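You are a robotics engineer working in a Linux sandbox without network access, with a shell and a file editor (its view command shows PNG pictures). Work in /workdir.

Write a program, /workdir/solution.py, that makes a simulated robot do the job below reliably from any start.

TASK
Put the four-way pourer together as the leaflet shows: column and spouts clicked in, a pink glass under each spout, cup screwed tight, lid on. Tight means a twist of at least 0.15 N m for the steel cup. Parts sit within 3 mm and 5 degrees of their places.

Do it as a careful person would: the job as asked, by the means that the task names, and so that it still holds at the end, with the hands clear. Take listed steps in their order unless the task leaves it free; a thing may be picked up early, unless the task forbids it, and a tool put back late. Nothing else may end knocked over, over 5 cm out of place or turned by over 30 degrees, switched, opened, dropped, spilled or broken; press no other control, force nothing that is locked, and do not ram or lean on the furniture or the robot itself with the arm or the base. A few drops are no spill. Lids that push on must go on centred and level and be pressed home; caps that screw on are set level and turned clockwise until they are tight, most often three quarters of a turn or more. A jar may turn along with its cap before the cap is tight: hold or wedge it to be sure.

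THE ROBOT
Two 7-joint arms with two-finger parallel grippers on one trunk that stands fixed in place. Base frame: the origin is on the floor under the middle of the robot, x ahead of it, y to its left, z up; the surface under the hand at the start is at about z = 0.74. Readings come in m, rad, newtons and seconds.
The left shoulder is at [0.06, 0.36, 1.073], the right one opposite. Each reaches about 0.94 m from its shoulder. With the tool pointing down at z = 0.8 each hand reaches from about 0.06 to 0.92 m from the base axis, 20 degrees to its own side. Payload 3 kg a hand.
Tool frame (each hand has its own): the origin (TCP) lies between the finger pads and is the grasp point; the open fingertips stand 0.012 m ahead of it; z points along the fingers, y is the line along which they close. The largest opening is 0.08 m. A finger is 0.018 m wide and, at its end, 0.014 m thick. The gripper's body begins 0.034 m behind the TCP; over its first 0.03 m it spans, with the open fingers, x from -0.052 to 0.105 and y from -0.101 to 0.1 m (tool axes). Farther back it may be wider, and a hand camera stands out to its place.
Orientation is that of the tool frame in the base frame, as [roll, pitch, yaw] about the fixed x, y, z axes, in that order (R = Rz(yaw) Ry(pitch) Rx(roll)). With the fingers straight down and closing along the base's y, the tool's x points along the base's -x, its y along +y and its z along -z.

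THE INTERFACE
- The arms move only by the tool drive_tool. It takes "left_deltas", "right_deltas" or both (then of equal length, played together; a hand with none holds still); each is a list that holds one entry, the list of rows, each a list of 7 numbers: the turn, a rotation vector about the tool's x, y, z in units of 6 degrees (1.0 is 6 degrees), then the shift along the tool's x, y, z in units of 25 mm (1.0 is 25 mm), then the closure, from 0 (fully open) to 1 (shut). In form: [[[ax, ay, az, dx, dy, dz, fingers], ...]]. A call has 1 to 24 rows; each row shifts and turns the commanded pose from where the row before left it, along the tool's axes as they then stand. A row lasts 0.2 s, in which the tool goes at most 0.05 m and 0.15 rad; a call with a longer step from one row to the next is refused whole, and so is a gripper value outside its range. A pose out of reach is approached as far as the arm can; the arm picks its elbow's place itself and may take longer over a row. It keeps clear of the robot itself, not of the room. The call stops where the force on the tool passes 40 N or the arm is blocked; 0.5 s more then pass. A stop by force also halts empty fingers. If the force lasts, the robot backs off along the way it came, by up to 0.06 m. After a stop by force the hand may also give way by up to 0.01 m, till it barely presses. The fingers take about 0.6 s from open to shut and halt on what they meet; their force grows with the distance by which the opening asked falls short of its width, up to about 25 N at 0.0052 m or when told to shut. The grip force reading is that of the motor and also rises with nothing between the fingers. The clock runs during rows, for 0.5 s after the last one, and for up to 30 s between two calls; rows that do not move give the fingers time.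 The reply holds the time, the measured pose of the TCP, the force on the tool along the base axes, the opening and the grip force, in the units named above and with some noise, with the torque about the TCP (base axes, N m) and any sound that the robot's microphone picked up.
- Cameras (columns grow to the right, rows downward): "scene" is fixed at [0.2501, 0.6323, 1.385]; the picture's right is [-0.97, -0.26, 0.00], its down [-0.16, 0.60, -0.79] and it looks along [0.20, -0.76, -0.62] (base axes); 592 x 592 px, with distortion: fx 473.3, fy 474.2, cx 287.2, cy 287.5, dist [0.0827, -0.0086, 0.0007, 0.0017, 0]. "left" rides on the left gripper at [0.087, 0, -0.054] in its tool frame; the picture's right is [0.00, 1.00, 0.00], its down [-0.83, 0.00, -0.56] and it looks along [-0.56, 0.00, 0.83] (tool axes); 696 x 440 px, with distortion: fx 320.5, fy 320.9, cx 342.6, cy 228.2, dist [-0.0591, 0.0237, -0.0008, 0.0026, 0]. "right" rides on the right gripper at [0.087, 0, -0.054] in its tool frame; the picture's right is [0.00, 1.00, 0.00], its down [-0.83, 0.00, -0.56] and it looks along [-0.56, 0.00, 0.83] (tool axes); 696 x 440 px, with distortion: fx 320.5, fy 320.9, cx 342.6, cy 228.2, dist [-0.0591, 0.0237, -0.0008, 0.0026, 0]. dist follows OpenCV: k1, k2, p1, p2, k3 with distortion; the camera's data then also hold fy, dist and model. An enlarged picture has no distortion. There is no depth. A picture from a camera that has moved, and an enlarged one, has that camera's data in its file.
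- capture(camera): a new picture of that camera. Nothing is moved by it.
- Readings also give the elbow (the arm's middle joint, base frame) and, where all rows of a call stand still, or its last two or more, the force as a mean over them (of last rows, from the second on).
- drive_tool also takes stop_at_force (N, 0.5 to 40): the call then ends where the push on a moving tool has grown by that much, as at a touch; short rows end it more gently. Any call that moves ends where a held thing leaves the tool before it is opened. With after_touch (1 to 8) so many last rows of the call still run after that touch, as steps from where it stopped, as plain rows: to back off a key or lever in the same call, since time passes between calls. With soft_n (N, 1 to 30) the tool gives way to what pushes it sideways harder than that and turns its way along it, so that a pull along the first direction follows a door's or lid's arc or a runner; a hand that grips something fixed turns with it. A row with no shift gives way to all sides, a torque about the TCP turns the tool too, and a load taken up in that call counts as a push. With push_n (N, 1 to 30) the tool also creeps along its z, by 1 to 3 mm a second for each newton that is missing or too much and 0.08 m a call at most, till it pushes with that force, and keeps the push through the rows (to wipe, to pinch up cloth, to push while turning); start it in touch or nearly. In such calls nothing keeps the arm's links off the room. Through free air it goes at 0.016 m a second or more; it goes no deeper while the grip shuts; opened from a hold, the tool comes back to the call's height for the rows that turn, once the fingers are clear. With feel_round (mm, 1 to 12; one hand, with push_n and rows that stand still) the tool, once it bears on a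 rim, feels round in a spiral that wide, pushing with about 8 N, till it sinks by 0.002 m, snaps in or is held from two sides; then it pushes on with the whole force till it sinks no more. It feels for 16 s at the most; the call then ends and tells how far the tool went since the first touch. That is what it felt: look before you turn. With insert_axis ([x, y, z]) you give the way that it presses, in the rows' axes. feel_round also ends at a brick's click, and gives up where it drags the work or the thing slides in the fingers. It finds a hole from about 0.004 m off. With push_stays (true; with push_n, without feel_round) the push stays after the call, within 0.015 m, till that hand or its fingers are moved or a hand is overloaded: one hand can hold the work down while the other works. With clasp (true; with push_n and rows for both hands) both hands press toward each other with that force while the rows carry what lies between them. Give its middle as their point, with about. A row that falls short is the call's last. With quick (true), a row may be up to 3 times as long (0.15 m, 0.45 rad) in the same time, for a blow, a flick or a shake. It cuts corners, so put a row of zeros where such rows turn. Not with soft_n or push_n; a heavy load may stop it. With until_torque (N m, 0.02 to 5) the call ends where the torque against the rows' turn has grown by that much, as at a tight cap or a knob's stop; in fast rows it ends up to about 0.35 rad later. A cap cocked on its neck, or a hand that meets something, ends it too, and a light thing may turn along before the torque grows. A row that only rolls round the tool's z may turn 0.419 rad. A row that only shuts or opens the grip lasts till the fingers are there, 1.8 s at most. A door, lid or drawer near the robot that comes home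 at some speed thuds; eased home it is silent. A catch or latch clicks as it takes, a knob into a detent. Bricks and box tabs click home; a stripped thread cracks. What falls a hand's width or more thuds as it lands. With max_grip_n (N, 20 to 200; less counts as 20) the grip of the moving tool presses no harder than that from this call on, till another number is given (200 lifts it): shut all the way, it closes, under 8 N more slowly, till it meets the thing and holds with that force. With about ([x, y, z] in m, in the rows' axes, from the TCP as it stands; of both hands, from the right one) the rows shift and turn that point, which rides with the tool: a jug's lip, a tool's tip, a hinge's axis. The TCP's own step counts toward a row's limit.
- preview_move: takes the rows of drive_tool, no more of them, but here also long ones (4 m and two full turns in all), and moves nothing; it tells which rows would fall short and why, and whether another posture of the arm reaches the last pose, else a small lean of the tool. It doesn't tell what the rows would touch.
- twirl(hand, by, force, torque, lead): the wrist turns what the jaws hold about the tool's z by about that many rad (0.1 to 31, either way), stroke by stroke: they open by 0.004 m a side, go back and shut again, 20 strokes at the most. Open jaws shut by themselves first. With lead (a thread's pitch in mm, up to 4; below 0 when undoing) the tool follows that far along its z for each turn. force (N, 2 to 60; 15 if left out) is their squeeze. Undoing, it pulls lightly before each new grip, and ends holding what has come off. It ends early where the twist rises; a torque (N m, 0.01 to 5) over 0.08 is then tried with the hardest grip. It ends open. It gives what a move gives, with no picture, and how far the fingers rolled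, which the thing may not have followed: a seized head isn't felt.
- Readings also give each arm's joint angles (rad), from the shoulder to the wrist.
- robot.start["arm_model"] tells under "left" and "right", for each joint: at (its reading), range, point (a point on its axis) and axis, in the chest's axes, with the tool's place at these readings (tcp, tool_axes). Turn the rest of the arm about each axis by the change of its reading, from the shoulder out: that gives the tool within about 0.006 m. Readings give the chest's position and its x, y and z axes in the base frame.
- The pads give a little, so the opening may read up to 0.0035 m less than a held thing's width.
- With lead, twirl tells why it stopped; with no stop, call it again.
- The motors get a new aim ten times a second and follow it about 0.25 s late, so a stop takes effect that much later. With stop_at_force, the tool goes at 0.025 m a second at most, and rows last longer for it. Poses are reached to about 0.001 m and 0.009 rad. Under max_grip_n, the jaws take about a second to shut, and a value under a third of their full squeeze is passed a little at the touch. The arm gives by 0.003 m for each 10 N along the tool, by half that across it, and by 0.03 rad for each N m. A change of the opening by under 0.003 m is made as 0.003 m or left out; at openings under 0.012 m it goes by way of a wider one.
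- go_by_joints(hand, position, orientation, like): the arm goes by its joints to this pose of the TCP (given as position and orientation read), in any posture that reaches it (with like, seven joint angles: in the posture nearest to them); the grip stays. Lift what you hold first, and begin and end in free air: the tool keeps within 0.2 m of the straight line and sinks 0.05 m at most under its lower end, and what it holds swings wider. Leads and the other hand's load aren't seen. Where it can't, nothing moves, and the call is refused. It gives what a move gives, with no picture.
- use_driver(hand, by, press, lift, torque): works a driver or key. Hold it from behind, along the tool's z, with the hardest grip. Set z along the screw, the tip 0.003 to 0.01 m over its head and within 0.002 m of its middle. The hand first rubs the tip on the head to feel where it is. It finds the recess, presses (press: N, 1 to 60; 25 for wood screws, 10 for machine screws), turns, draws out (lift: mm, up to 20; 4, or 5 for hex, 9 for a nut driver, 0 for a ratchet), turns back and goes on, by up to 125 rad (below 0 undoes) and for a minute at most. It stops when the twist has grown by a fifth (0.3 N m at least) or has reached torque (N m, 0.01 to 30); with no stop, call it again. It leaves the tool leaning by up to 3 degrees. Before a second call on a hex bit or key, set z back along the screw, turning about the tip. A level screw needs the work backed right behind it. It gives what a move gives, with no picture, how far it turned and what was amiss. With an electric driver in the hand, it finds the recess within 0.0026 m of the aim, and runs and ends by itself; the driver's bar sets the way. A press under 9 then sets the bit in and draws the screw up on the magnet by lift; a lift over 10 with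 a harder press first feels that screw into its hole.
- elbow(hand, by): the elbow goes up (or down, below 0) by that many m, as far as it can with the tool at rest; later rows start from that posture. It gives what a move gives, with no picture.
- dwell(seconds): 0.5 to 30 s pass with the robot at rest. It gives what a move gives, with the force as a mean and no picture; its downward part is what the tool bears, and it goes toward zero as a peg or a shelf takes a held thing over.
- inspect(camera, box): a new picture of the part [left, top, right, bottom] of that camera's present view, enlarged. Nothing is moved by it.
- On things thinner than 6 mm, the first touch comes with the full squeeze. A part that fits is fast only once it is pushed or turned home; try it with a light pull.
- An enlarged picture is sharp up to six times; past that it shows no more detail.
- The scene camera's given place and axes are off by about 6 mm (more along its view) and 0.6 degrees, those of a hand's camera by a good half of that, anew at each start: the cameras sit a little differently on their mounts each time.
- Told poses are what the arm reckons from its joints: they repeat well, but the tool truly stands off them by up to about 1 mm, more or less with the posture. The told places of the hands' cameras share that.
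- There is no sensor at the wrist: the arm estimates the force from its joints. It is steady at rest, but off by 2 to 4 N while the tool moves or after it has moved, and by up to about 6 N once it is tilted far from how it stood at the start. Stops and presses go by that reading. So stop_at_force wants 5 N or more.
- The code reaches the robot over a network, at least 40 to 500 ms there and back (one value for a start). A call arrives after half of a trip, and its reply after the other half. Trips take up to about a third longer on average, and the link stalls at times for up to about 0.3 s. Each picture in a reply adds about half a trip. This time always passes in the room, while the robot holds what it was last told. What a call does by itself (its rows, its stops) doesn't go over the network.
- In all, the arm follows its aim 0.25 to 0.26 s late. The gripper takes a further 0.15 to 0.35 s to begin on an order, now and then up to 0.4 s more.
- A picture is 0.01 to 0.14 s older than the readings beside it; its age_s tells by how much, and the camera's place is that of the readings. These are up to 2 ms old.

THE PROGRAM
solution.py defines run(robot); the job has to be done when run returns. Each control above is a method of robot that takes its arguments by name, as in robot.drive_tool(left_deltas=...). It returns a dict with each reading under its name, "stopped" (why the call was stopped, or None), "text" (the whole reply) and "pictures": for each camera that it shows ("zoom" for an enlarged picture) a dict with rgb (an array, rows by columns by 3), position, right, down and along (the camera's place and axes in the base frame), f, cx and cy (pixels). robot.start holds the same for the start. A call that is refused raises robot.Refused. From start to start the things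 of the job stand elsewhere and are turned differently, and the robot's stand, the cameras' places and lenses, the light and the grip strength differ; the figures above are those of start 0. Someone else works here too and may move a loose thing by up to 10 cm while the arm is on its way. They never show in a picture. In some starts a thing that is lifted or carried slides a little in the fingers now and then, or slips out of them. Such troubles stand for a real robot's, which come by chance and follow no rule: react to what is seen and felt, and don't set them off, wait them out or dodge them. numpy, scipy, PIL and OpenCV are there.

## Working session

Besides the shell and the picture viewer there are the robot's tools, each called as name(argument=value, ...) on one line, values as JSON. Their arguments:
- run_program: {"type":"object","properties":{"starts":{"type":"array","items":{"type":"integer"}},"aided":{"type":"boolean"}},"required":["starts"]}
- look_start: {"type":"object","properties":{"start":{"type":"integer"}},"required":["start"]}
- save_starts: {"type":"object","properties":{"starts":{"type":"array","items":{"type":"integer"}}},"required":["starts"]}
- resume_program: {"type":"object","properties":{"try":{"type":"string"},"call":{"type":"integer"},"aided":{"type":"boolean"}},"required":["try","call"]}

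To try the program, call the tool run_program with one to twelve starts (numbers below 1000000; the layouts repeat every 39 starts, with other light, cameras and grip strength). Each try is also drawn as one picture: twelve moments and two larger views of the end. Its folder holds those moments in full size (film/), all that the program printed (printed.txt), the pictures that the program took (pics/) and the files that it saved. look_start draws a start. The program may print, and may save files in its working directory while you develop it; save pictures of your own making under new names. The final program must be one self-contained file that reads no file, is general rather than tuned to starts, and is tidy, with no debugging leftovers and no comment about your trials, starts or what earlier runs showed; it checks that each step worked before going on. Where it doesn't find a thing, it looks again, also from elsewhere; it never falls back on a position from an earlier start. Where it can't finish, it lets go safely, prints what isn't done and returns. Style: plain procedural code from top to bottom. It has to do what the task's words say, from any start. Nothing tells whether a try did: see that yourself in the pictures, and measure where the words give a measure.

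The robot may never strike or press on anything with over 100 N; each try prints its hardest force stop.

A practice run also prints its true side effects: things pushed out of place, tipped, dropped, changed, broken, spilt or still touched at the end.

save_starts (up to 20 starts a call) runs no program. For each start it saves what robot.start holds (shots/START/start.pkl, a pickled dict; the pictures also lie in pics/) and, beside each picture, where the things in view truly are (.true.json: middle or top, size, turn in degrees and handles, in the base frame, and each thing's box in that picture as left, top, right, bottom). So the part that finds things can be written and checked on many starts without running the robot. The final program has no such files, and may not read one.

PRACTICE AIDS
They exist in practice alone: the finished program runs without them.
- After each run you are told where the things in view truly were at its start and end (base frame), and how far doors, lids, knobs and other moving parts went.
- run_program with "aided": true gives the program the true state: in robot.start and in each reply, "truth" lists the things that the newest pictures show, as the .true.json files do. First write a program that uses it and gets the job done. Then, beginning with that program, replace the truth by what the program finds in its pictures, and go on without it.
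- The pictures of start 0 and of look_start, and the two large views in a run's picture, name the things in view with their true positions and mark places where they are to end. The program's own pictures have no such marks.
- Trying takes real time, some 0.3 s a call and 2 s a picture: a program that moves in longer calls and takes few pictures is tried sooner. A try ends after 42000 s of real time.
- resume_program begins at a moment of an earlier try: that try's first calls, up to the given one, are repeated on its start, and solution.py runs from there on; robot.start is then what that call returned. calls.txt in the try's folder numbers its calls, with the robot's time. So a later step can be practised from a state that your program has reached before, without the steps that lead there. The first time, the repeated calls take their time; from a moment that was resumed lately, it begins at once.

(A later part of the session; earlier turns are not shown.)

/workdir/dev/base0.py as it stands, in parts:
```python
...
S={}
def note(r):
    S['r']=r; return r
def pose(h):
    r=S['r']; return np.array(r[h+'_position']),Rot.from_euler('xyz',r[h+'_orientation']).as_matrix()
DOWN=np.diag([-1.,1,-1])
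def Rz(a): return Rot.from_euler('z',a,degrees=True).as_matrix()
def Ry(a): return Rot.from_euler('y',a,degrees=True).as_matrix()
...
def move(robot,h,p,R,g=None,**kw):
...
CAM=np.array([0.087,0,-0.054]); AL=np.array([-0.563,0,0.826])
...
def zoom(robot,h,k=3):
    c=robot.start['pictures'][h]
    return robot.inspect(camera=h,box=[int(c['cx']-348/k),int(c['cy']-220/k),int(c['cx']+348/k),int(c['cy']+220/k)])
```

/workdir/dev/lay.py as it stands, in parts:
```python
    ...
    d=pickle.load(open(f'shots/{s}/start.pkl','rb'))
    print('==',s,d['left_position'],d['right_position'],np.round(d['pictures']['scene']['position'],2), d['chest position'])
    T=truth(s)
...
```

View /workdir/dev/m.png

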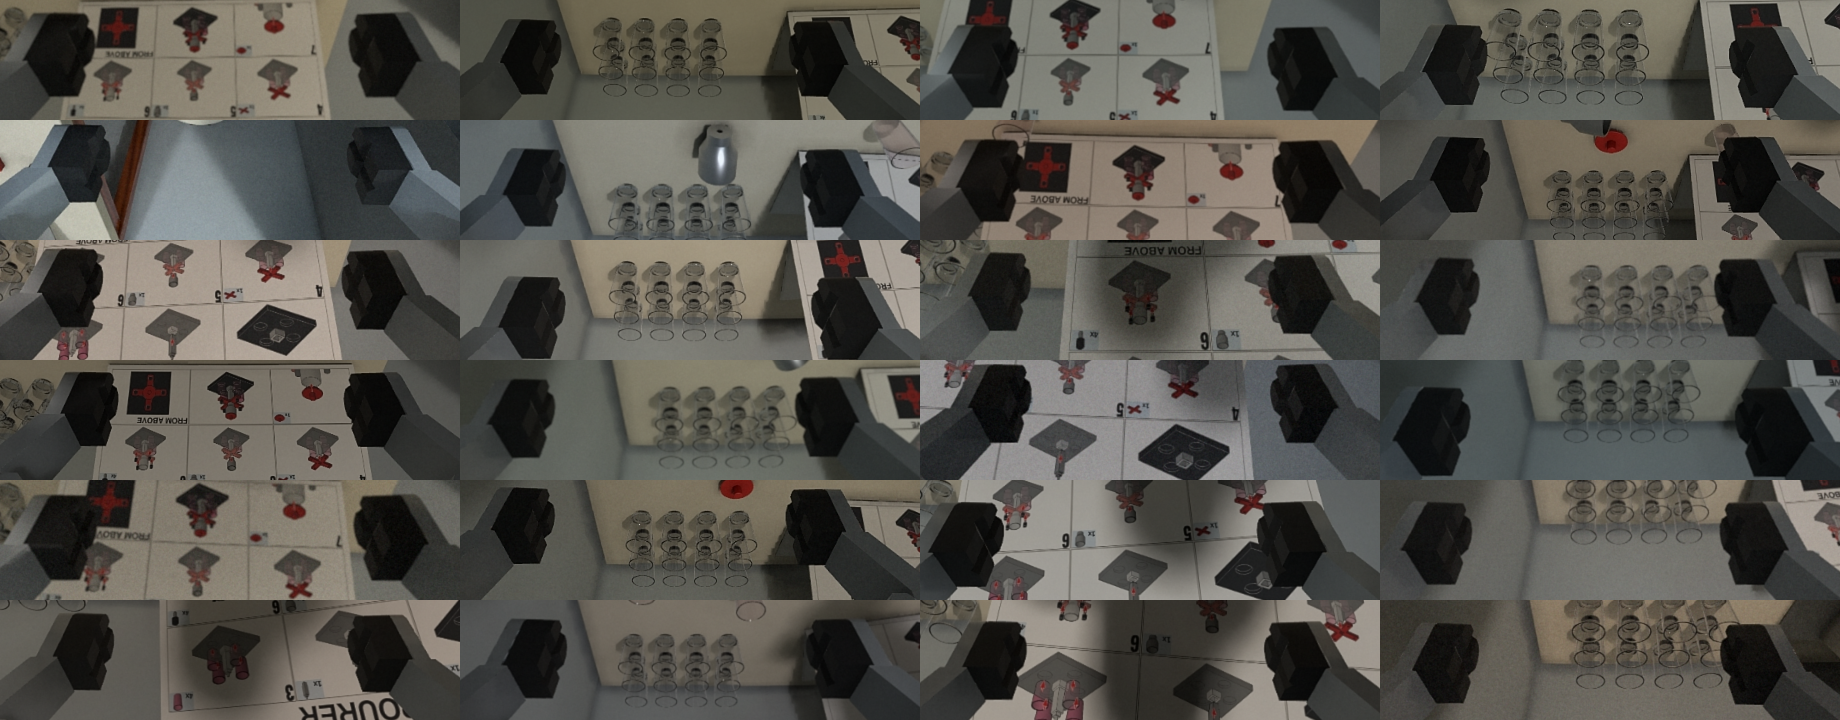

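```bash
cd /workdir; cat > dev/kin0.py <<'E'
import numpy as np
from scipy.spatial.transform import Rotation
def chain(model, chest, q):
    q=np.atleast_2d(q); n=len(q)
    R=np.tile(np.eye(3),(n,1,1)); t=np.tile(np.array(chest,float),(n,1))
    pts=np.empty((n,7,3)); axs=np.empty((n,7,3))
    for j in range(7):
        a=np.array(model['axis'][j]); a/=np.linalg.norm(a); p=np.array(model['point'][j])
        pts[:,j]=R@p+t; axs[:,j]=R@a
        K=np.cross(np.eye(3),a); d=(q[:,j]-model['at'][j])[:,None,None]
        R=R@(np.eye(3)+np.sin(d)*K+(1-np.cos(d))*(K@K))
        t=pts[:,j]-R@p
    return R@np.array(model['tcp'])+t, R@np.array(model['tool_axes']).T, pts, axs
REST=np.array([0,0,0,2.0,0,1.2,-0.785])
def ik(model,chest,p,R,q0,pull=0.2,it=60,W=np.array([1,.1,1,.1,.3,.1,.1])):
    q=np.atleast_2d(q0).copy()
    for _ in range(it):
        t,Q,pts,axs=chain(model,chest,q)
        e=np.c_[p-t,0.3*Rotation.from_matrix(R@Q.transpose(0,2,1)).as_rotvec()]
        J=np.concatenate([np.cross(axs,t[:,None]-pts),0.3*axs],2).transpose(0,2,1)
        Ji=J.transpose(0,2,1)@np.linalg.inv(J@J.transpose(0,2,1)+1e-5*np.eye(6))
        b=pull*W*(REST-q)
        dq=(Ji@(e-(J@b[...,None])[...,0])[...,None])[...,0]+b
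        q+=dq/np.maximum(1,np.abs(dq).max(1,keepdims=True)/0.3)
    return q,np.abs(e).max(1)
E
cat > dev/rec.py <<'E'
import pickle,sys,time
class Rec:
    def __init__(s,robot):
        s._r=robot; s.start=robot.start; s.Refused=robot.Refused; s.n=0
        s.f=open('rec.pkl','wb'); s._put('start',{},robot.start)
    def _put(s,name,kw,r):
        r=dict(r); r['pictures']={k:{a:b for a,b in v.items() if a!='rgb'} for k,v in r.get('pictures',{}).items()}
        pickle.dump((name,kw,r),s.f); s.f.flush()
    def __getattr__(s,name):
        def f(**kw):
            s.n+=1
            r=getattr(s._r,name)(**kw); s._put(name,kw,r); return r
        return f
E
cat dev/base0.py dev/kin0.py dev/rec.py - > solution.py <<'E'
np.set_printoptions(precision=2,suppress=True,linewidth=200)
def run(robot):
    robot=Rec(robot); sys.stdout=open('log.txt','w',buffering=1)
    note(robot.start); h='right'; M=robot.start['arm_model'][h]; ch=robot.start['chest position']
    move(robot,'left',[0.35,0.4,1.1],DOWN)
    move(robot,h,[0.62,-0.42,0.87],DOWN)
    for g in (0,0.5,1,0):
        note(robot.drive_tool(right_deltas=[[[0,0,0,0,0,0,g]]*2]))
        if g==0 and robot.n>8: break
        robot.capture(camera=h); robot.inspect(camera=h,box=[40,60,640,440])
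        o=int(200*(1-g))
        for sg in ((-1,1) if g<1 else (0,)): robot.inspect(camera=h,box=[228+sg*o,290,458+sg*o,440])
    for i,(yaw,lean,dist) in enumerate(((0,34,.25),(0,0,.22),(-50,15,.25),(45,10,.22),(90,34,.25),(90,-10,.25),(135,20,.3),(180,0,.22),(180,30,.3),(0,20,.38),(90,60,.25),(0,-20,.25))):
        R=Rz(yaw)@Ry(lean)@DOWN; p=np.array([0.51,-0.154,0.77])-R@AL*dist-R@CAM
        q0=REST.copy(); q0[6]=-np.radians(yaw)
        q,e=ik(M,ch,p,R,q0)
        t=S['r']['time']
        try:
            note(robot.go_by_joints(hand=h,position=p.tolist(),orientation=Rot.from_matrix(R).as_euler('xyz').tolist(),like=q[0].tolist()))
        except robot.Refused as x: print('refused',x,q,e); continue
        print(yaw,lean,q[0],e,'got',np.array(S['r'][h+'_joint angles'])-q[0],(pose(h)[0]-p)*1000,S['r']['stopped'],round(S['r']['time']-t,1))
        move(robot,h,p+[0,0,0.06],R); move(robot,h,p,R); note(robot.dwell(seconds=0.5))
        print('    after rows',np.array(S['r'][h+'_joint angles'])-q[0],S['r'][h+'_elbow'])
        robot.capture(camera=h); zoom(robot,h,2)
E
```

```text
(no output)
```

run_program(starts=[3], aided=true)

```text
start 3: the program ran to its end; ended at 81 s after 89 calls; force stops 0; side effects: none; picture: runs/007_start3/film.png
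truly, at the start (base frame, m): pourer foot middle [0.51, -0.154, 0.761], turned -93.0 degrees; red cross piece middle [0.59, 0.215, 0.746], turned 129.0 degrees; pink shot glass middle [0.556, -0.297, 0.772], turned -150.0 degrees; pink shot glass middle [0.391, -0.429, 0.772], turned -21.0 degrees; pink shot glass middle [0.38, -0.33, 0.772], turned 26.0 degrees; pink shot glass middle [0.346, -0.037, 0.772], turned -3.0 degrees; red lid middle [0.334, -0.169, 0.754], turned -174.0 degrees; square column middle [0.443, 0.136, 0.801], turned -90.0 degrees; spout middle [0.569, -0.009, 0.749], turned 106.0 degrees; spout middle [0.453, -0.017, 0.749], turned -121.0 degrees; spout middle [0.65, -0.004, 0.749], turned 155.0 degrees; spout middle [0.336, 0.256, 0.749], turned 90.0 degrees; steel cup middle [0.647, -0.322, 0.768], turned -148.0 degrees
truly, at the end (base frame, m): pourer foot middle [0.51, -0.154, 0.761], turned -93.0 degrees; red cross piece middle [0.59, 0.215, 0.746], turned 129.0 degrees; pink shot glass middle [0.556, -0.297, 0.772], turned -150.0 degrees; pink shot glass middle [0.391, -0.429, 0.772], turned -21.0 degrees; pink shot glass middle [0.38, -0.33, 0.772], turned 26.0 degrees; pink shot glass middle [0.346, -0.037, 0.772], turned -3.0 degrees; red lid middle [0.334, -0.169, 0.754], turned -174.0 degrees; square column middle [0.443, 0.136, 0.801], turned -90.0 degrees; spout middle [0.569, -0.009, 0.749], turned 106.0 degrees; spout middle [0.453, -0.017, 0.749], turned -121.0 degrees; spout middle [0.65, -0.004, 0.749], turned 155.0 degrees; spout middle [0.336, 0.256, 0.749], turned 90.0 degrees; steel cup middle [0.647, -0.322, 0.768], turned -148.0 degrees; shot glass middle [0.803, -0.304, 0.772], turned 90.0 degrees
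```

```bash
cd /workdir; d=$(ls -d runs/*|tail -1); echo $d; grep -v ^move $d/log.txt; ls $d/pics | grep png | tr '\n' ' '
```

```text
runs/007_start3
0 34 [0.19 0.46 0.15 1.78 0.13 1.46 0.3 ] [0.] got [-0.   -0.    0.01  0.   -0.    0.    0.  ] [-0.32  0.5   0.02] None 2.1
    after rows [-0.01 -0.    0.01 -0.    0.   -0.   -0.  ] [0.268, -0.3069, 1.3189]
0 0 [ 0.23  0.05  0.23  2.53 -0.02  0.57  0.48] [0.] got [ 0.05  0.   -0.05 -0.    0.    0.    0.  ] [-0.54 -0.2   0.18] None 2.3
    after rows [ 0.05 -0.   -0.05  0.    0.01  0.   -0.01] [0.1478, -0.3191, 1.385]
-50 15 [0.2  0.09 0.19 2.35 0.32 0.82 1.03] [0.] got [ 0.05 -0.   -0.05 -0.    0.01  0.   -0.  ] [-0.4  -0.44  0.28] None 2.0
    after rows [ 0.05 -0.   -0.05 -0.    0.01 -0.   -0.01] [0.1631, -0.3221, 1.3808]
45 10 [ 0.22  0.15  0.21  2.33 -0.12  0.83 -0.26] [0.] got [ 0.01  0.   -0.01 -0.    0.    0.   -0.  ] [ 0.29 -0.01  0.12] None 2.8
    after rows [ 0.   -0.   -0.01  0.    0.   -0.   -0.01] [0.1791, -0.315, 1.3739]
90 34 [ 0.37  0.31  0.3   2.06 -0.57  1.25 -0.58] [0.] got [ 0.02 -0.   -0.02 -0.    0.01  0.   -0.01] [0.3  0.18 0.02] None 1.7
    after rows [ 0.02 -0.   -0.02  0.   -0.   -0.01 -0.  ] [0.209, -0.2739, 1.35]
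90 -10 [ 0.12  0.02  0.13  2.52  0.31  0.57 -1.58] [0.] got [-0.03 -0.    0.03  0.   -0.   -0.    0.  ] [0.   0.01 0.15] None 2.6
    after rows [-0.02 -0.    0.02  0.   -0.   -0.   -0.  ] [0.1481, -0.3391, 1.387]
135 20 [ 0.24 -0.05  0.24  2.42 -0.49  0.73 -1.51] [0.] got [-0.03 -0.    0.03  0.    0.   -0.   -0.  ] [ 0.05 -0.15  0.58] None 2.2
    after rows [-0.03  0.    0.03 -0.    0.    0.   -0.  ] [0.1171, -0.325, 1.393]
180 0 [ 0.18  0.21  0.22  2.3  -0.08  0.64 -2.69] [0.] got [ 0.  0. -0.  0. -0. -0.  0.] [-0.36  0.1  -0.52] None 2.7
    after rows [-0.    0.    0.01 -0.   -0.    0.01  0.  ] [0.201, -0.317, 1.365]
180 30 [ 0.18 -0.2   0.22  2.7  -0.8   0.22 -1.99] [0.] got [ 0.01 -0.   -0.01 -0.   -0.    0.01 -0.  ] [0.27 0.   0.51] None 2.1
    after rows [ 0.01 -0.   -0.01 -0.    0.01  0.01 -0.01] [0.0729, -0.3388, 1.399]
0 20 [ 0.2  -0.03  0.2   2.1   0.14  1.4   0.35] [0.] got [-0.11 -0.    0.11 -0.    0.    0.   -0.  ] [ 0.    0.   -0.22] None 4.2
    after rows [-0.1  -0.    0.1  -0.    0.01  0.    0.  ] [0.1249, -0.3289, 1.392]
90 60 [ 0.6   0.74  0.31  1.58 -0.77  1.8  -0.43] [0.] got [ 0.02 -0.   -0.02 -0.    0.01 -0.01 -0.01] [ 0.3   0.11 -0.4 ] None 2.4
    after rows [ 0.02 -0.01 -0.03  0.01  0.01 -0.01 -0.01] [0.267, -0.185, 1.2561]
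0 -20 [ 0.17 -0.12  0.28  2.83 -0.83  0.16  1.26] [0.] got [-0.02 -0.    0.02  0.    0.02 -0.01 -0.01] [-0.63  0.    0.48] None 3.5
    after rows [-0.06 -0.    0.06  0.01  0.03 -0.01 -0.02] [0.096, -0.328, 1.3959]
000_left.png 000_right.png 000_scene.png 005_right.png 006_zoom.png 007_zoom.png 008_zoom.png 010_right.png 011_zoom.png 012_zoom.png 013_zoom.png 015_right.png 016_zoom.png 017_zoom.png 025_right.png 026_zoom.png 032_right.png 033_zoom.png 039_right.png 040_zoom.png 046_right.png 047_zoom.png 052_right.png 053_zoom.png 060_right.png 061_zoom.png 067_right.png 068_zoom.png 074_right.png 075_zoom.png 081_right.png 082_zoom.png 088_right.png 089_zoom.png 095_right.png 096_zoom.png 102_right.png 103_zoom.png 
```

```bash
mkdir -p /workdir/dev/src; cd /workdir/dev; cat > src/10_frames.py <<'E'
# ---------------------------------------------------------------- frames

def frame(position=(0, 0, 0), axes=None):
    pose = np.eye(4)
    pose[:3, 3] = position
    if axes is not None:
        pose[:3, :3] = axes
    return pose


def turn(axis, degrees):
    return frame(axes=Rotation.from_euler(axis, degrees, degrees=True).as_matrix())


def shift(x=0.0, y=0.0, z=0.0):
    return frame((x, y, z))


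def apply(pose, points):
    return points @ pose[:3, :3].T + pose[:3, 3]


def unit(vectors):
    return vectors / (norm(vectors, axis=-1, keepdims=True) + 1e-12)


def nudged(pose, step):
    """The pose turned about its own origin by step[:3] and shifted by step[3:] (base axes)."""
    return frame(pose[:3, 3] + step[3:], Rotation.from_rotvec(step[:3]).as_matrix() @ pose[:3, :3])


def step_between(start, end):
    """The step that nudged() needs to get from start to end."""
    swing = Rotation.from_matrix(end[:3, :3] @ start[:3, :3].T).as_rotvec()
    return np.r_[swing, end[:3, 3] - start[:3, 3]]


def tilt_of(pose):
    return np.degrees(np.arccos(np.clip(pose[2, 2], -1, 1)))


def heading_of(vector):
    return np.degrees(np.arctan2(vector[1], vector[0]))


def apart(first, second):
    """Level distance between two poses."""
    return norm(first[:2, 3] - second[:2, 3])


E
cat > src/20_shapes.py <<'E'
# ---------------------------------------------------------------- shapes (given in mm)
# A shape has solids, which hide things and are in the way, and wires, the edges that it shows.

def box(half_x, half_y, bottom, top, x=0, y=0):
    return {"low": MM * np.array([x - half_x, y - half_y, bottom]),
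            "high": MM * np.array([x + half_x, y + half_y, top])}


def cone(bottom, top, bottom_radius, top_radius):
    widest = max(bottom_radius, top_radius)
    return dict(box(widest, widest, bottom, top), radii=MM * np.array([bottom_radius, top_radius]))


def line(*corners):
    return [MM * np.array(corners, float)]


def ring(radius, z, x=0, y=0):
    angles = np.linspace(0, 2 * np.pi, 97)
    return line(*[(x + radius * np.cos(a), y + radius * np.sin(a), z) for a in angles])


def oblong(half_x, half_y, z, x=0, y=0):
    return line(*[(x + a * half_x, y + b * half_y, z) for a, b in CORNERS + CORNERS[:1]])


def uprights(half_x, half_y, bottom, top, x=0, y=0):
    return [line((x + a * half_x, y + b * half_y, bottom), (x + a * half_x, y + b * half_y, top))[0]
            for a, b in CORNERS]


def shape(solids, wires, spacing, clear=False):
    """Sample the wires every so many mm, with the way that they run there."""
    points, ways = [], []
    for wire in wires:
        legs = np.diff(wire, axis=0)
        run_up = np.r_[0, np.cumsum(norm(legs, axis=1))]
        count = max(2, int(run_up[-1] / (spacing * MM)))
        at = (np.arange(count) + 0.5) / count * run_up[-1]
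        leg = np.searchsorted(run_up, at) - 1
        points.append(wire[leg] + unit(legs[leg]) * (at - run_up[leg])[:, None])
        ways.append(unit(legs[leg]))
    low = np.min([solid["low"] for solid in solids], axis=0)
    high = np.max([solid["high"] for solid in solids], axis=0)
    return {"solids": solids, "points": np.vstack(points), "ways": np.vstack(ways), "clear": clear,
            "spacing": spacing * MM, "middle": (low + high) / 2, "radius": norm(high - low) / 2}


E
cat > src/40_edges.py <<'E'
# ---------------------------------------------------------------- fitting shapes to pictures

def make_view(picture, camera, screens=()):
    """A picture with its camera's pose, its edge tensor and the things that stand before the lens."""
    tone = cv2.GaussianBlur(np.sqrt(np.asarray(picture["rgb"], np.float32) + 4), (0, 0), 0.9)
    grey = tone.mean(axis=2, keepdims=True)
    tone = grey + 2 * cv2.GaussianBlur(tone - grey, (0, 0), 1.0)
    across = cv2.Scharr(tone, cv2.CV_32F, 1, 0, scale=1 / 32)
    down = cv2.Scharr(tone, cv2.CV_32F, 0, 1, scale=1 / 32)
    tensor = np.dstack([(across * across + down * down).mean(axis=2),
                        (across * across - down * down).mean(axis=2),
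                        (2 * across * down).mean(axis=2)])
    return {"rgb": np.asarray(picture["rgb"]), "tensor": tensor, "camera": camera, "screens": list(screens),
            "faint": 6 * float(np.median(tensor[..., 0])) + 0.03 ** 2,
            "focal": np.array([picture["f"], picture.get("fy", picture["f"])]),
            "centre": np.array([picture["cx"], picture["cy"]]) - PIXEL_MIDDLE,
            "lens": np.array(picture.get("dist", np.zeros(5)), float)}


def project(view, points):
    """Pixels and depths of base-frame points, and whether they fall in the picture."""
    local = apply(inv(view["camera"]), points)
    depth = np.maximum(local[..., 2], 1e-3)
    x, y = local[..., 0] / depth, local[..., 1] / depth
    k1, k2, p1, p2, k3 = view["lens"]
    r2 = np.minimum(x * x + y * y, 3.0)
    gain = 1 + r2 * (k1 + r2 * (k2 + r2 * k3))
    bent = np.stack([x * gain + 2 * p1 * x * y + p2 * (r2 + 2 * x * x),
                     y * gain + 2 * p2 * x * y + p1 * (r2 + 2 * y * y)], axis=-1)
    pixels = bent * view["focal"] + view["centre"]
    size = np.array(view["rgb"].shape[1::-1])
    shown = (pixels > 2).all(axis=-1) & (pixels < size - 3).all(axis=-1) & (r2 < 3.0) & (depth > 0.01)
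    return pixels, depth, shown


def sample(image, pixels):
    """The image at a two-dimensional array of pixels."""
    return cv2.remap(image, pixels.astype(np.float32), None, cv2.INTER_LINEAR)


def hidden_by(form, pose, points, eye, grow):
    """Which points the solids, grown by so much, hide from the eye."""
    back = inv(pose)
    start = apply(back, points)
    ray = apply(back, eye) - start + 1e-12
    hidden = np.zeros(len(points), bool)
    if norm(np.cross(form["middle"] - start, unit(ray)), axis=1).min(initial=9) > form["radius"] + grow:
        return hidden
    for solid in form["solids"]:
        cuts = np.array([solid["low"] - grow - start, solid["high"] + grow - start]) / ray
        enter = np.maximum(cuts.min(axis=0).max(axis=1), 0)
        leave = np.minimum(cuts.max(axis=0).min(axis=1), 1)
        hit = enter < leave
        if "radii" in solid and hit.any():
            slope = np.diff(solid["radii"])[0] / (solid["high"][2] - solid["low"][2])
            radius = solid["radii"][0] + grow + slope * (start[:, 2] - solid["low"][2])
            a = (ray[:, :2] ** 2).sum(axis=1) - (slope * ray[:, 2]) ** 2
            b = (ray[:, :2] * start[:, :2]).sum(axis=1) - radius * slope * ray[:, 2]
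            c = (start[:, :2] ** 2).sum(axis=1) - radius ** 2
            at = np.array([enter, leave, np.clip(-b / (a + 1e-15), enter, leave)])
            hit &= (a * at * at + 2 * b * at + c).min(axis=0) < 0
        hidden |= hit
    return hidden


def outline(form, eye):
    """The wires' samples together with the flanks of the round solids, as seen from the eye."""
    points, ways = [form["points"]], [form["ways"]]
    for solid in form["solids"]:
        if "radii" not in solid:
            continue
        bottom, top = solid["low"][2], solid["high"][2]
        at_eye = solid["radii"][0] + np.diff(solid["radii"])[0] * (eye[2] - bottom) / (top - bottom)
        if abs(at_eye) >= norm(eye[:2]):
            continue
        count = max(1, int((top - bottom) / form["spacing"]))
        for side in (-1, 1):
            angle = np.arctan2(eye[1], eye[0]) + side * np.arccos(at_eye / norm(eye[:2]))
            ends = np.c_[np.outer(solid["radii"], [np.cos(angle), np.sin(angle)]), [bottom, top]]
            points.append(ends[0] + np.outer((np.arange(count) + 0.5) / count, ends[1] - ends[0]))
            ways.append(np.tile(unit(ends[1] - ends[0]), (count, 1)))
    return np.vstack(points), np.vstack(ways)


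def edge_profiles(form, pose, view, reach, screens):
    """The picture's edge strength across each visible edge sample, out to reach (m) on both sides."""
    eye = view["camera"][:3, 3]
    points, ways = outline(form, apply(inv(pose), eye))
    points, ways = apply(pose, points), ways @ pose[:3, :3].T
    keep = project(view, points)[2] & (norm(np.cross(ways, unit(points - eye)), axis=1) > 0.3)
    points, ways = points[keep], ways[keep]
    keep = np.ones(len(points), bool) if form["clear"] else ~hidden_by(form, pose, points, eye, -0.2 * MM)
    for other, place in list(screens) + view["screens"]:
        if not other["clear"]:
            keep &= ~hidden_by(other, place, points + 4 * MM * unit(eye - points), eye, 0.8 * MM)
    points, ways = points[keep], ways[keep]
    if len(points) < 6:
        return None
    pixels, depth, _ = project(view, points)
    along = unit(project(view, points + 1e-4 * ways)[0] - pixels)
    normal = along[:, ::-1] * [-1, 1]
    pull = np.stack([((project(view, points + 1e-4 * axis)[0] - pixels) * normal).sum(axis=1) / 1e-4
                     for axis in np.eye(3)], axis=1)
    scale = view["focal"][0] / np.median(depth)
    half = int(np.ceil(reach * scale)) + 2
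    offsets = np.arange(-half, half + 0.1, 0.5)
    track = pixels[:, None] + offsets[:, None] * normal[:, None]
    stride = np.clip(0.3 * form["spacing"] * scale, 0.7, 2.0)
    tensor = np.mean([sample(view["tensor"], track + k * stride * along[:, None]) for k in (-1, 0, 1)], axis=0)
    double = np.c_[normal[:, 0] ** 2 - normal[:, 1] ** 2, 2 * normal[:, 0] * normal[:, 1]]
    aligned = (tensor[..., 1:] * double[:, None]).sum(axis=2)
    strength = gaussian_filter1d(np.sqrt(np.maximum(tensor[..., 0] + aligned, 0) / 2), 1.0, axis=1)
    credit = np.maximum(aligned, 0) / (tensor[..., 0] + view["faint"])
    before, here, after = strength[:, :-2], strength[:, 1:-1], strength[:, 2:]
    is_peak = (here > before) & (here >= after)
    between = np.where(is_peak, 0.25 * (before - after) / np.minimum(before - 2 * here + after, -1e-9), 0)
    return {"slopes": np.c_[np.cross(points - pose[:3, 3], pull), pull], "scale": scale, "half": half,
            "peak_at": offsets[1:-1] + between, "credit": credit[:, 1:-1] * is_peak,
            "strength": here * is_peak, "pixels": pixels, "normal": normal}


def best_jump(profiles, freedom, reach):
    """The step, within reach and the freedom given, that lays most samples on edges."""
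    slopes = np.vstack([p["slopes"] / p["scale"] for p in profiles]) @ freedom
    span = np.minimum(2.5, 0.8 * reach / (np.abs(slopes).max(axis=0) + 1e-9))
    trials = np.random.default_rng(0).uniform(-1, 1, (900, len(span))) * span
    trials[:300] *= np.linspace(0, 1, 300)[:, None]
    total = np.zeros(len(trials))
    for p in profiles:
        width = max(1.0, 0.12 * reach * p["scale"])
        smooth = gaussian_filter1d(maximum_filter1d(p["credit"], 2 * int(1.5 * width) + 1, axis=1), 1.5 * width, axis=1)
        smooth = np.pad(smooth, ((0, 0), (1, 1)))
        index = np.clip(np.rint(2 * (trials @ (p["slopes"] @ freedom).T + p["half"])), 0, 4 * p["half"])
        total += smooth[np.arange(len(smooth)), index.astype(int)].sum(axis=1)
    return freedom @ trials[np.argmax(total / len(slopes) - 0.004 * (trials ** 2).sum(axis=1))]


def matches(profile, step, tolerance):
    """For each sample after the step: how far off its likeliest edge is (pixels), and its weight."""
    miss = profile["peak_at"] - (profile["slopes"] @ step)[:, None]
    weight = profile["credit"] * np.exp(-0.5 * (miss / max(0.8, tolerance * profile["scale"])) ** 2)
    rows, best = np.arange(len(miss)), (weight * np.sqrt(profile["strength"])).argmax(axis=1)
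    return miss[rows, best], weight[rows, best]


def fit(form, guess, views, freedom, reach, screens=(), tolerance=0.2 * MM):
    """Lay a shape on the edges in the views. The columns of freedom are the likely steps from the guess.

    Returns the pose and the share of its visible edges that the pictures bear out.
    """
    pose, share = guess, 0.0
    undo = np.linalg.pinv(freedom)
    while True:
        last = reach <= 4 * tolerance
        profiles = [edge_profiles(form, pose, view, reach, screens) for view in views]
        profiles = [p for p in profiles if p]
        if not profiles:
            return pose, 0.0
        step = np.zeros(6) if reach < 1.5 * MM or last else best_jump(profiles, freedom, reach)
        so_far = undo @ step_between(guess, pose)
        slack = max(tolerance, 0.15 * reach)
        for _ in range(5):
            stiffness, drive, weights = np.eye(len(so_far)), -so_far - undo @ step, []
            for p in profiles:
                miss, weight = matches(p, step, slack)
                weights.append(weight)
                slopes = p["slopes"] @ freedom
                weighed = slopes.T * weight / (3 * max(0.8, slack * p["scale"]) ** 2)
                stiffness += weighed @ slopes
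                drive += weighed @ miss
            step = step + freedom @ np.linalg.solve(stiffness, drive)
            share = float(np.concatenate(weights).mean())
        pose = nudged(pose, step)
        if last:
            return pose, share
        reach *= 0.45


def leeway(turns, shifts, pose=None):
    """Likely steps for fit(): turns (degrees) and shifts (mm) along the axes of a pose or of the base."""
    sizes = np.r_[np.radians(turns), MM * np.array(shifts)]
    axes = np.eye(3) if pose is None else pose[:3, :3]
    return (np.kron(np.eye(2), axes) * sizes)[:, sizes > 0]


E
cat > src/00_head.py <<'E'
import cv2
import numpy as np
from numpy.linalg import inv, norm
from scipy.ndimage import gaussian_filter1d, maximum_filter, maximum_filter1d
from scipy.spatial.transform import Rotation

MM = 0.001
PIXEL_MIDDLE = 0.0
CORNERS = [(1, 1), (-1, 1), (-1, -1), (1, -1)]
SIDES = [(1, 0), (0, 1), (-1, 0), (0, -1)]


E
cat > tools.py <<'E'
import pickle,glob,json,os,re
from PIL import Image
for f in sorted(glob.glob('/workdir/dev/src/*.py')): exec(compile(open(f).read(),f,'exec'))
np.set_printoptions(precision=2,suppress=True,linewidth=200)
def rundir(n): return glob.glob('/workdir/runs/%03d_*'%n)[0]
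def load(n):
    d=rundir(n); f=open(d+'/rec.pkl','rb'); calls=[]
    while True:
        try: calls.append(pickle.load(f))
        except EOFError: break
    files=[x for x in sorted(glob.glob(d+'/pics/*.png'),key=lambda s:int(os.path.basename(s).split('_')[0])) if not os.path.basename(x).startswith('000')]
    out=[];last=None
    for name,kw,r in calls:
        if 'left_position' in r: last=r
        if name in('capture','inspect'):
            p=dict(list(r['pictures'].values())[0]); p['file']=files[len(out)]; p['rgb']=np.array(Image.open(p['file']).convert('RGB'))
            h=kw['camera']; p['hand']=h; p['told']=frame(p['position'],Rotation.from_matrix(np.c_[p['right'],p['down'],p['along']]).as_matrix())
            if h!='scene':
                p['tool']=frame(last[h+'_position'],Rotation.from_euler('xyz',last[h+'_orientation']).as_matrix()); p['width']=last[h+'_width']
            p['r']=last; out.append(p)
    return out,calls
def draw(view,items,up=1,gain=1.4,screens=(),crop=None):
    im=(255*(view['rgb']/255.)**(1/gain)).astype(np.uint8)
    im=cv2.resize(im,None,fx=up,fy=up,interpolation=cv2.INTER_CUBIC); allp=[]
    for form,pose in items:
        p=edge_profiles(form,pose,view,1*MM,screens)
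        if not p: continue
        m,w=matches(p,np.zeros(6),0.2*MM); allp.append(p['pixels'])
        for u,ww in zip(p['pixels'],w):
            cv2.circle(im,tuple(int(x) for x in np.rint(((u+.5)*up-.5)*16)),14,(0,255,0) if ww>0.4 else (255,0,255),-1,cv2.LINE_AA,4)
    if crop and allp:
        a=np.vstack(allp)*up; c=(a.max(0)+a.min(0))/2; s=max((a.max(0)-a.min(0)).max()*1.25,40)
        im=cv2.resize(cv2.getRectSubPix(im,(int(s),int(s)),tuple(map(float,c))),(crop,crop),interpolation=cv2.INTER_AREA)
    return im
def grid(ims,cols,out='/workdir/dev/m.png'):
    h=max(i.shape[0] for i in ims);w=max(i.shape[1] for i in ims)
    M=np.zeros((h*((len(ims)+cols-1)//cols),w*cols,3),np.uint8)
    for i,im in enumerate(ims): M[i//cols*h:i//cols*h+im.shape[0],i%cols*w:i%cols*w+im.shape[1]]=im
    Image.fromarray(M).save(out)
def st(a,b):
    s=step_between(a,b); return np.r_[np.degrees(s[:3]),s[3:]*1000]
NOM=frame((0.0865,0,-0.0538),np.c_[[0,1,0],unit(np.array([-0.8264,0,-0.5632])),unit(np.array([-0.5632,0,0.8264]))])
def bundle(build,x0,sig,tols=(1.0,0.6,0.35,0.2,0.15,0.15),verbose=True):
    """build(x)-> list of (form,pose,view); generic dims/poses fit"""
    x=np.array(x0,float); sig=np.array(sig,float); x0=x.copy()
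    for tol in tols:
        base=build(x); obs=[]
        for form,pose,view in base:
            p=edge_profiles(form,pose,view,3*tol*MM,())
            if not p: obs.append(None); continue
            m,w=matches(p,np.zeros(6),tol*MM)
            P=outline(form,apply(inv(pose),view['camera'][:3,3]))[0]; U=project(view,apply(pose,P))[0]
            idx=norm(p['pixels'][:,None]-U[None],axis=2).argmin(1)
            obs.append((idx,p['normal'],p['pixels'],m,w,len(P)))
        def res(items):
            o=[]
            for (form,pose,view),ob in zip(items,obs):
                if ob is None: continue
                P=outline(form,apply(inv(pose),view['camera'][:3,3]))[0]
                if len(P)!=ob[5]: return None
                o.append(((project(view,apply(pose,P[ob[0]]))[0]-ob[2])*ob[1]).sum(1))
            return np.concatenate(o)
        J=[]
        for i in range(len(x)):
            for e in (1e-3,-1e-3):
                y=x.copy(); y[i]+=e*sig[i]; r=res(build(y))
                if r is not None: break
            J.append(r/e if r is not None else 0*res(base))
        J=np.array(J).T; m=np.concatenate([o[3] for o in obs if o]); w=np.concatenate([o[4] for o in obs if o])
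        H=(J.T*w)@J+np.eye(len(x)); x=x+sig*np.linalg.solve(H,(J.T*w)@m-(x-x0)/sig)
    if verbose: print('share %.2f rms %.2f'%(w.mean(),np.sqrt((w*m*m).sum()/w.sum())))
    return x,sig*np.sqrt(np.diag(inv(H)))
def d6(v): return np.r_[np.radians(v[:3]),np.array(v[3:6])*MM]
E
cat > t2.py <<'E'
from tools import *
P,calls=load(7)
def foot(top=24,so=16.4,si=10.4,st_=42,rr=21,rd=60,hw=90):
    return shape([box(hw,hw,0,top),box(so,so,top,st_)],oblong(hw,hw,top)+oblong(so,so,st_)+oblong(si,si,st_)+sum([ring(rr,top,rd*a,rd*b) for a,b in SIDES],[]),2.03)
V=[make_view(p,p['tool']@NOM) for p in P[11:]]
G=frame((0.51,-0.154,0.74))@turn('z',-3)
ims=[]
for i in range(0,len(V),2):
    T,s=fit(foot(),G,V[i:i+2],leeway((.4,.4,.6),(4,4,4)),12*MM)
    print(i,st(G,T),s)
    if i in(0,2,10,14): ims.append(draw(V[i+1],[(foot(),T)],1.3,1.8))
grid(ims,2)
E
time python3 t2.py
```

```text
0 [-0.55 -0.11  0.37 -0.86 -2.45 -2.94] 0.711139848354671
2 [-0.45  0.04  0.09 -0.69 -2.95 -2.78] 0.7242789177974501
4 [ 0.05  0.14  0.35 -3.55 -1.5  -2.76] 0.7100678929575569
6 [-0.14 -0.04  0.11  1.69 -1.53 -2.77] 0.6982138856747562
8 [ 0.32  0.33  0.22  2.47  1.32 -3.15] 0.7049663221958262
10 [ 0.2  -0.06  0.02  2.71  1.7  -2.9 ] 0.6907853661437571
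12 [ 0.02  0.24  0.2   1.32  4.21 -2.54] 0.7158925952998122
14 [ 0.34  0.32  0.11 -1.51  4.44 -2.87] 0.7021169951744236
16 [ 0.43  0.46  0.17 -1.33  4.3  -2.63] 0.6157168425558799
18 [-0.55 -0.21  0.2  -0.45 -2.7  -2.36] 0.7240076322281321
20 [ 0.    0.09  0.33  2.48  0.97 -3.77] 0.7139481230815821
22 [-0.4  -0.07 -0.04 -0.03 -3.31 -2.91] 0.7143011263257228
real	0m4.062s
user	0m5.014s
sys	0m0.375s
```

View /workdir/dev/m.png

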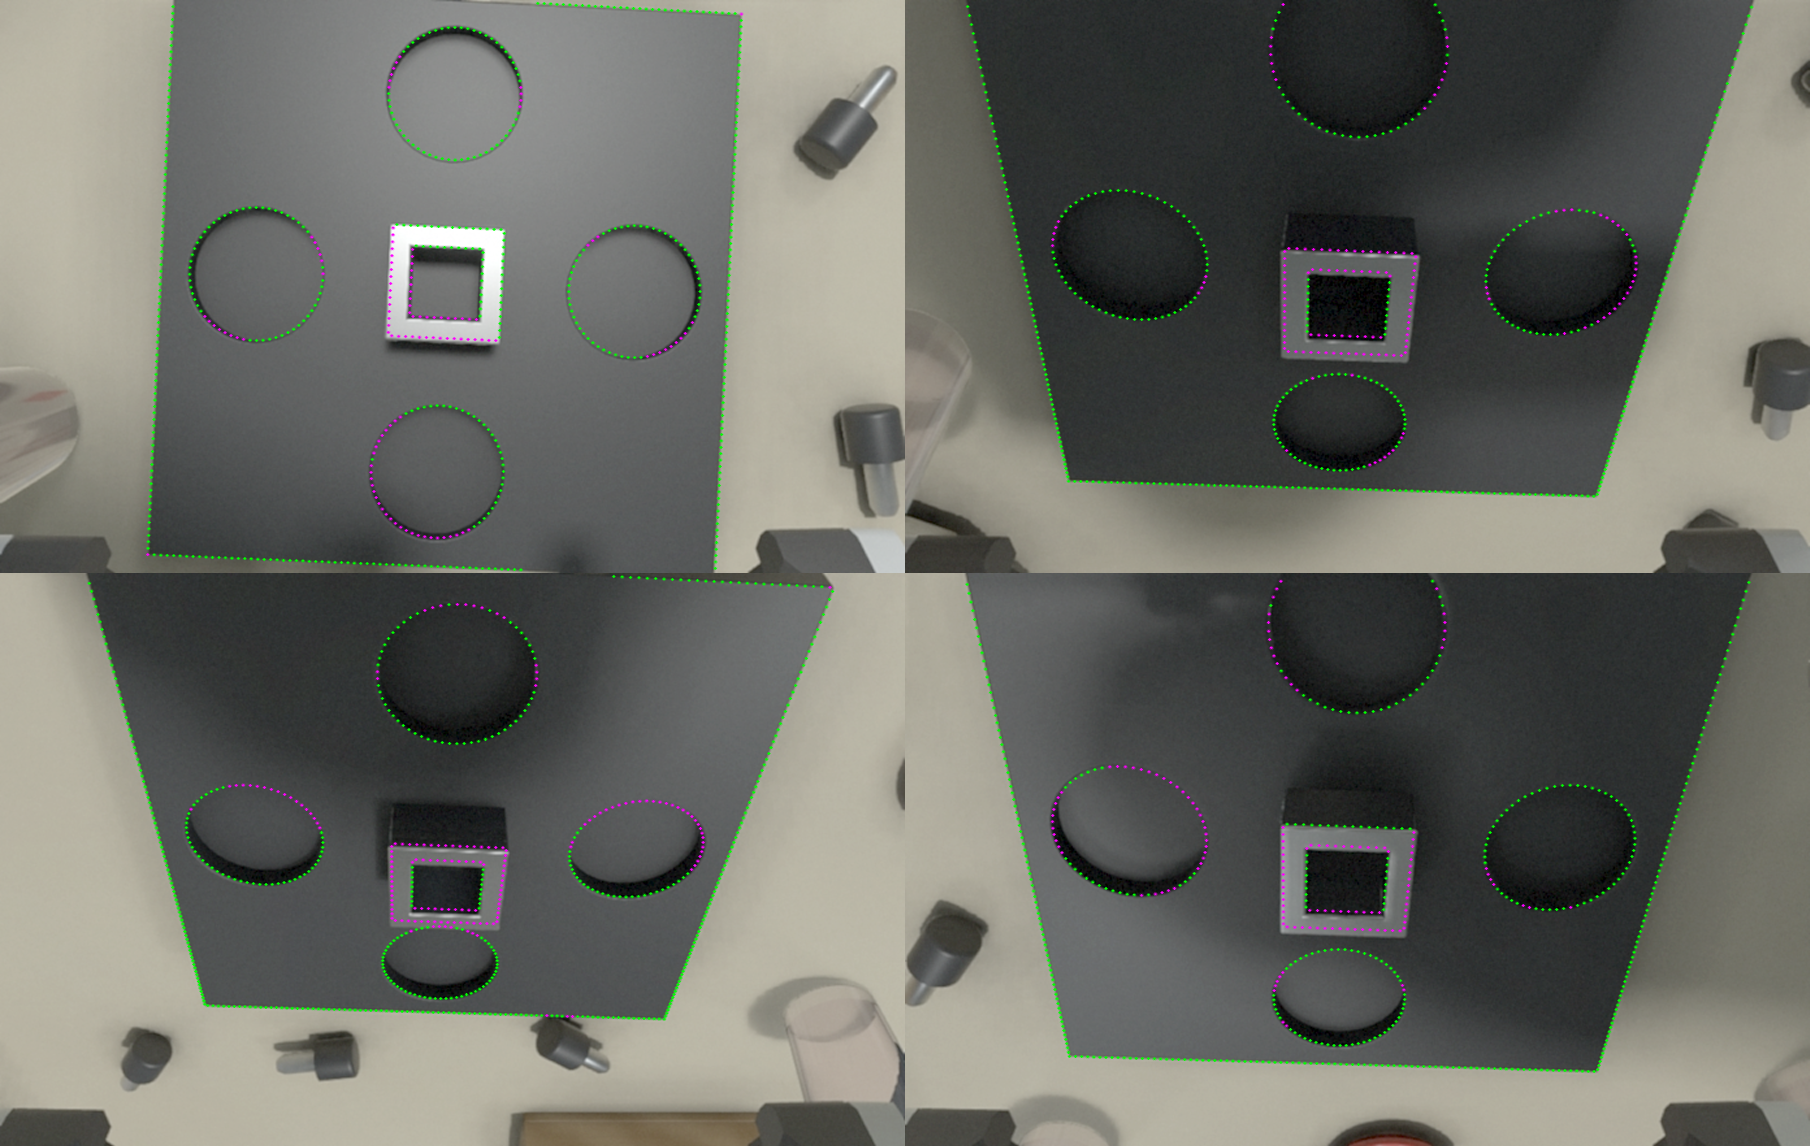

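```bash
cd /workdir/dev; cat > t3.py <<'E'
from tools import *
from scipy.optimize import least_squares
P,calls=load(7)
def foot(top=23,so=16.6,si=10.4,rr=21,rd=60,st_=42,hw=90):
    return shape([box(hw,hw,0,top),box(so,so,top,st_)],oblong(hw,hw,top)+oblong(so,so,st_)+oblong(si,si,st_)+sum([ring(rr,top,rd*a,rd*b) for a,b in SIDES],[]),2.03)
P=P[11:]
V=[make_view(p,p['tool']@NOM) for p in P]
G=frame((0.51,-0.154,0.74))@turn('z',-3)
Ts=[fit(foot(),G,V[i:i+2],leeway((.4,.4,.6),(4,4,4)),12*MM)[0] for i in range(0,len(V),2)]
def build(x):
    f=foot(*x[:5]); o=[]
    for i,v in enumerate(V):
        v=dict(v)
        if i%2==0: v['centre']=v['centre']+x[5:7]; v['focal']=v['focal']*(1+x[7]/100)
        v['focal']=v['focal']*(1+x[8]/100)
        o.append((f,nudged(Ts[i//2],d6(x[9+i//2*6:])),v))
    return o
x,s=bundle(build,[23,16.6,10.4,21,60,0,0,0,0]+[0]*72,[1]*81)
print(x[:9],s[:9])
C=[inv(v['camera'])@T for f,T,v in build(x)][::2]
for nm in ('tool','told','mid'):
    A=[{'tool':p['tool']@NOM,'told':p['told'],'mid':nudged(p['told'],step_between(p['told'],p['tool']@NOM)/2)}[nm] for p in P[::2]]
    def res(y): return np.array([st(nudged(G,d6(y[6:])),a@nudged(np.eye(4),d6(y[:6]))@c)*[3,3,3,1,1,1] for a,c in zip(A,C)])
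    y=least_squares(lambda y:res(y).ravel(),np.zeros(12)).x
    print(nm,y,res(y).std(0)/[3,3,3,1,1,1])
    if nm!='mid': print(res(y)[:,3:].T)
    pickle.dump(NOM@nudged(np.eye(4),d6(y[:6])),open('mount3_%s.pkl'%nm,'wb'))
print(np.array([st(p['tool'],p['told']@inv(NOM)) for p in P[::2]]).T)
E
time python3 t3.py
```

```text
share 0.81 rms 0.32
[22.06 17.19 10.27 21.26 60.17 -0.2  -0.39 -0.09 -0.08] [0.04 0.01 0.02 0.01 0.01 0.02 0.02 0.02 0.08]
tool [ 0.2   0.19  0.28  2.62  0.64 -0.38 -0.04  0.22 -0.01 -1.03  0.93 -0.56] [0.11 0.1  0.06 0.16 0.29 0.31]
[[-0.05 -0.1  -0.01 -0.08 -0.13  0.09  0.02 -0.04  0.16 -0.26  0.    0.4 ]
 [ 0.17 -0.34  0.33 -0.18  0.17  0.19  0.21 -0.02 -0.34  0.38  0.02 -0.58]
 [ 0.06  0.07  0.17  0.16 -0.16 -0.23  0.16 -0.08  0.31  0.55 -0.73 -0.28]]
told [ 0.14  0.17  0.29  2.61  0.8  -0.44 -0.09  0.19  0.02 -0.44  0.91 -0.31] [0.11 0.09 0.04 0.22 0.23 0.37]
[[-0.04  0.03 -0.1  -0.17 -0.12  0.39  0.15  0.03  0.07 -0.44 -0.16  0.37]
 [ 0.14 -0.2  -0.01 -0.09  0.09  0.37 -0.02 -0.04 -0.31  0.34  0.15 -0.41]
 [ 0.28 -0.02  0.52 -0.01 -0.3  -0.17  0.18 -0.25  0.17  0.66 -0.74 -0.33]]
mid [ 0.17  0.18  0.28  2.62  0.72 -0.41 -0.07  0.2   0.   -0.73  0.92 -0.44] [0.11 0.09 0.05 0.18 0.25 0.34]
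[[-0.05 -0.   -0.03 -0.08 -0.13 -0.11 -0.13 -0.05 -0.07 -0.01 -0.1  -0.02]
 [ 0.05 -0.02  0.04  0.04 -0.03 -0.07 -0.07 -0.08 -0.07  0.07 -0.    0.04]
 [-0.01  0.05  0.    0.09  0.03  0.08  0.05  0.03  0.06  0.07 -0.02  0.07]
 [ 0.29  0.31  0.43  0.29  0.35  0.7   0.71  0.77  0.75  0.19  0.35  0.41]
 [ 0.21  0.18  0.14  0.07 -0.15  0.17 -0.13  0.02  0.15  0.12 -0.1   0.17]
 [ 0.37 -0.14  0.39 -0.12 -0.05  0.1   0.11 -0.15 -0.02  0.19  0.19 -0.14]]
real	0m7.239s
user	0m8.545s
sys	0m0.415s
```

```bash
cd /workdir/dev; sed -i 's/PIXEL_MIDDLE = 0.0/PIXEL_MIDDLE = 0.5/' src/00_head.py; python3 t3.py | head -3; cat > t4.py <<'E'
from tools import *
P,calls=load(7)
M=pickle.load(open('mount3_tool.pkl','rb'))
print([ (os.path.basename(p['file']),p['width']) for p in P[:11]])
ims=[]
for i in (2,3,5,10):
    p=P[i]; v=make_view(p,M); w=p['width']*500
    im=(255*(v['rgb']/255.)**(1/2.0)).astype(np.uint8); im=cv2.resize(im,None,fx=1.3,fy=1.3)
    for sg in (-1,1):
      for x,col in ((8.75,(255,0,0)),(-8.75,(0,100,255))):
        for y in range(0,30,5):
          for z in range(-25,15,5):
            u=project(v,np.array([[x,sg*(w+y),z]])*MM)[0][0]
            cv2.circle(im,tuple(np.rint((u+.5)*1.3-.5).astype(int).tolist()),3 if (y==0 and z==0) else 1,col,-1)
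    ims.append(im)
grid(ims,2)
E
python3 t4.py
```

```text
share 0.81 rms 0.33
[22.06 17.18 10.27 21.26 60.17  0.05 -0.15 -0.09 -0.12] [0.04 0.01 0.02 0.01 0.01 0.02 0.02 0.02 0.08]
tool [ 0.23  0.16  0.28  2.54  0.56 -0.28 -0.04  0.22 -0.01 -1.02  0.93 -0.56] [0.11 0.09 0.06 0.16 0.3  0.33]
[('005_right.png', 0.0801), ('006_zoom.png', 0.0801), ('007_zoom.png', 0.0801), ('008_zoom.png', 0.0801), ('010_right.png', 0.0399), ('011_zoom.png', 0.0399), ('012_zoom.png', 0.0399), ('013_zoom.png', 0.0399), ('015_right.png', 0.0), ('016_zoom.png', 0.0), ('017_zoom.png', 0.0)]
```

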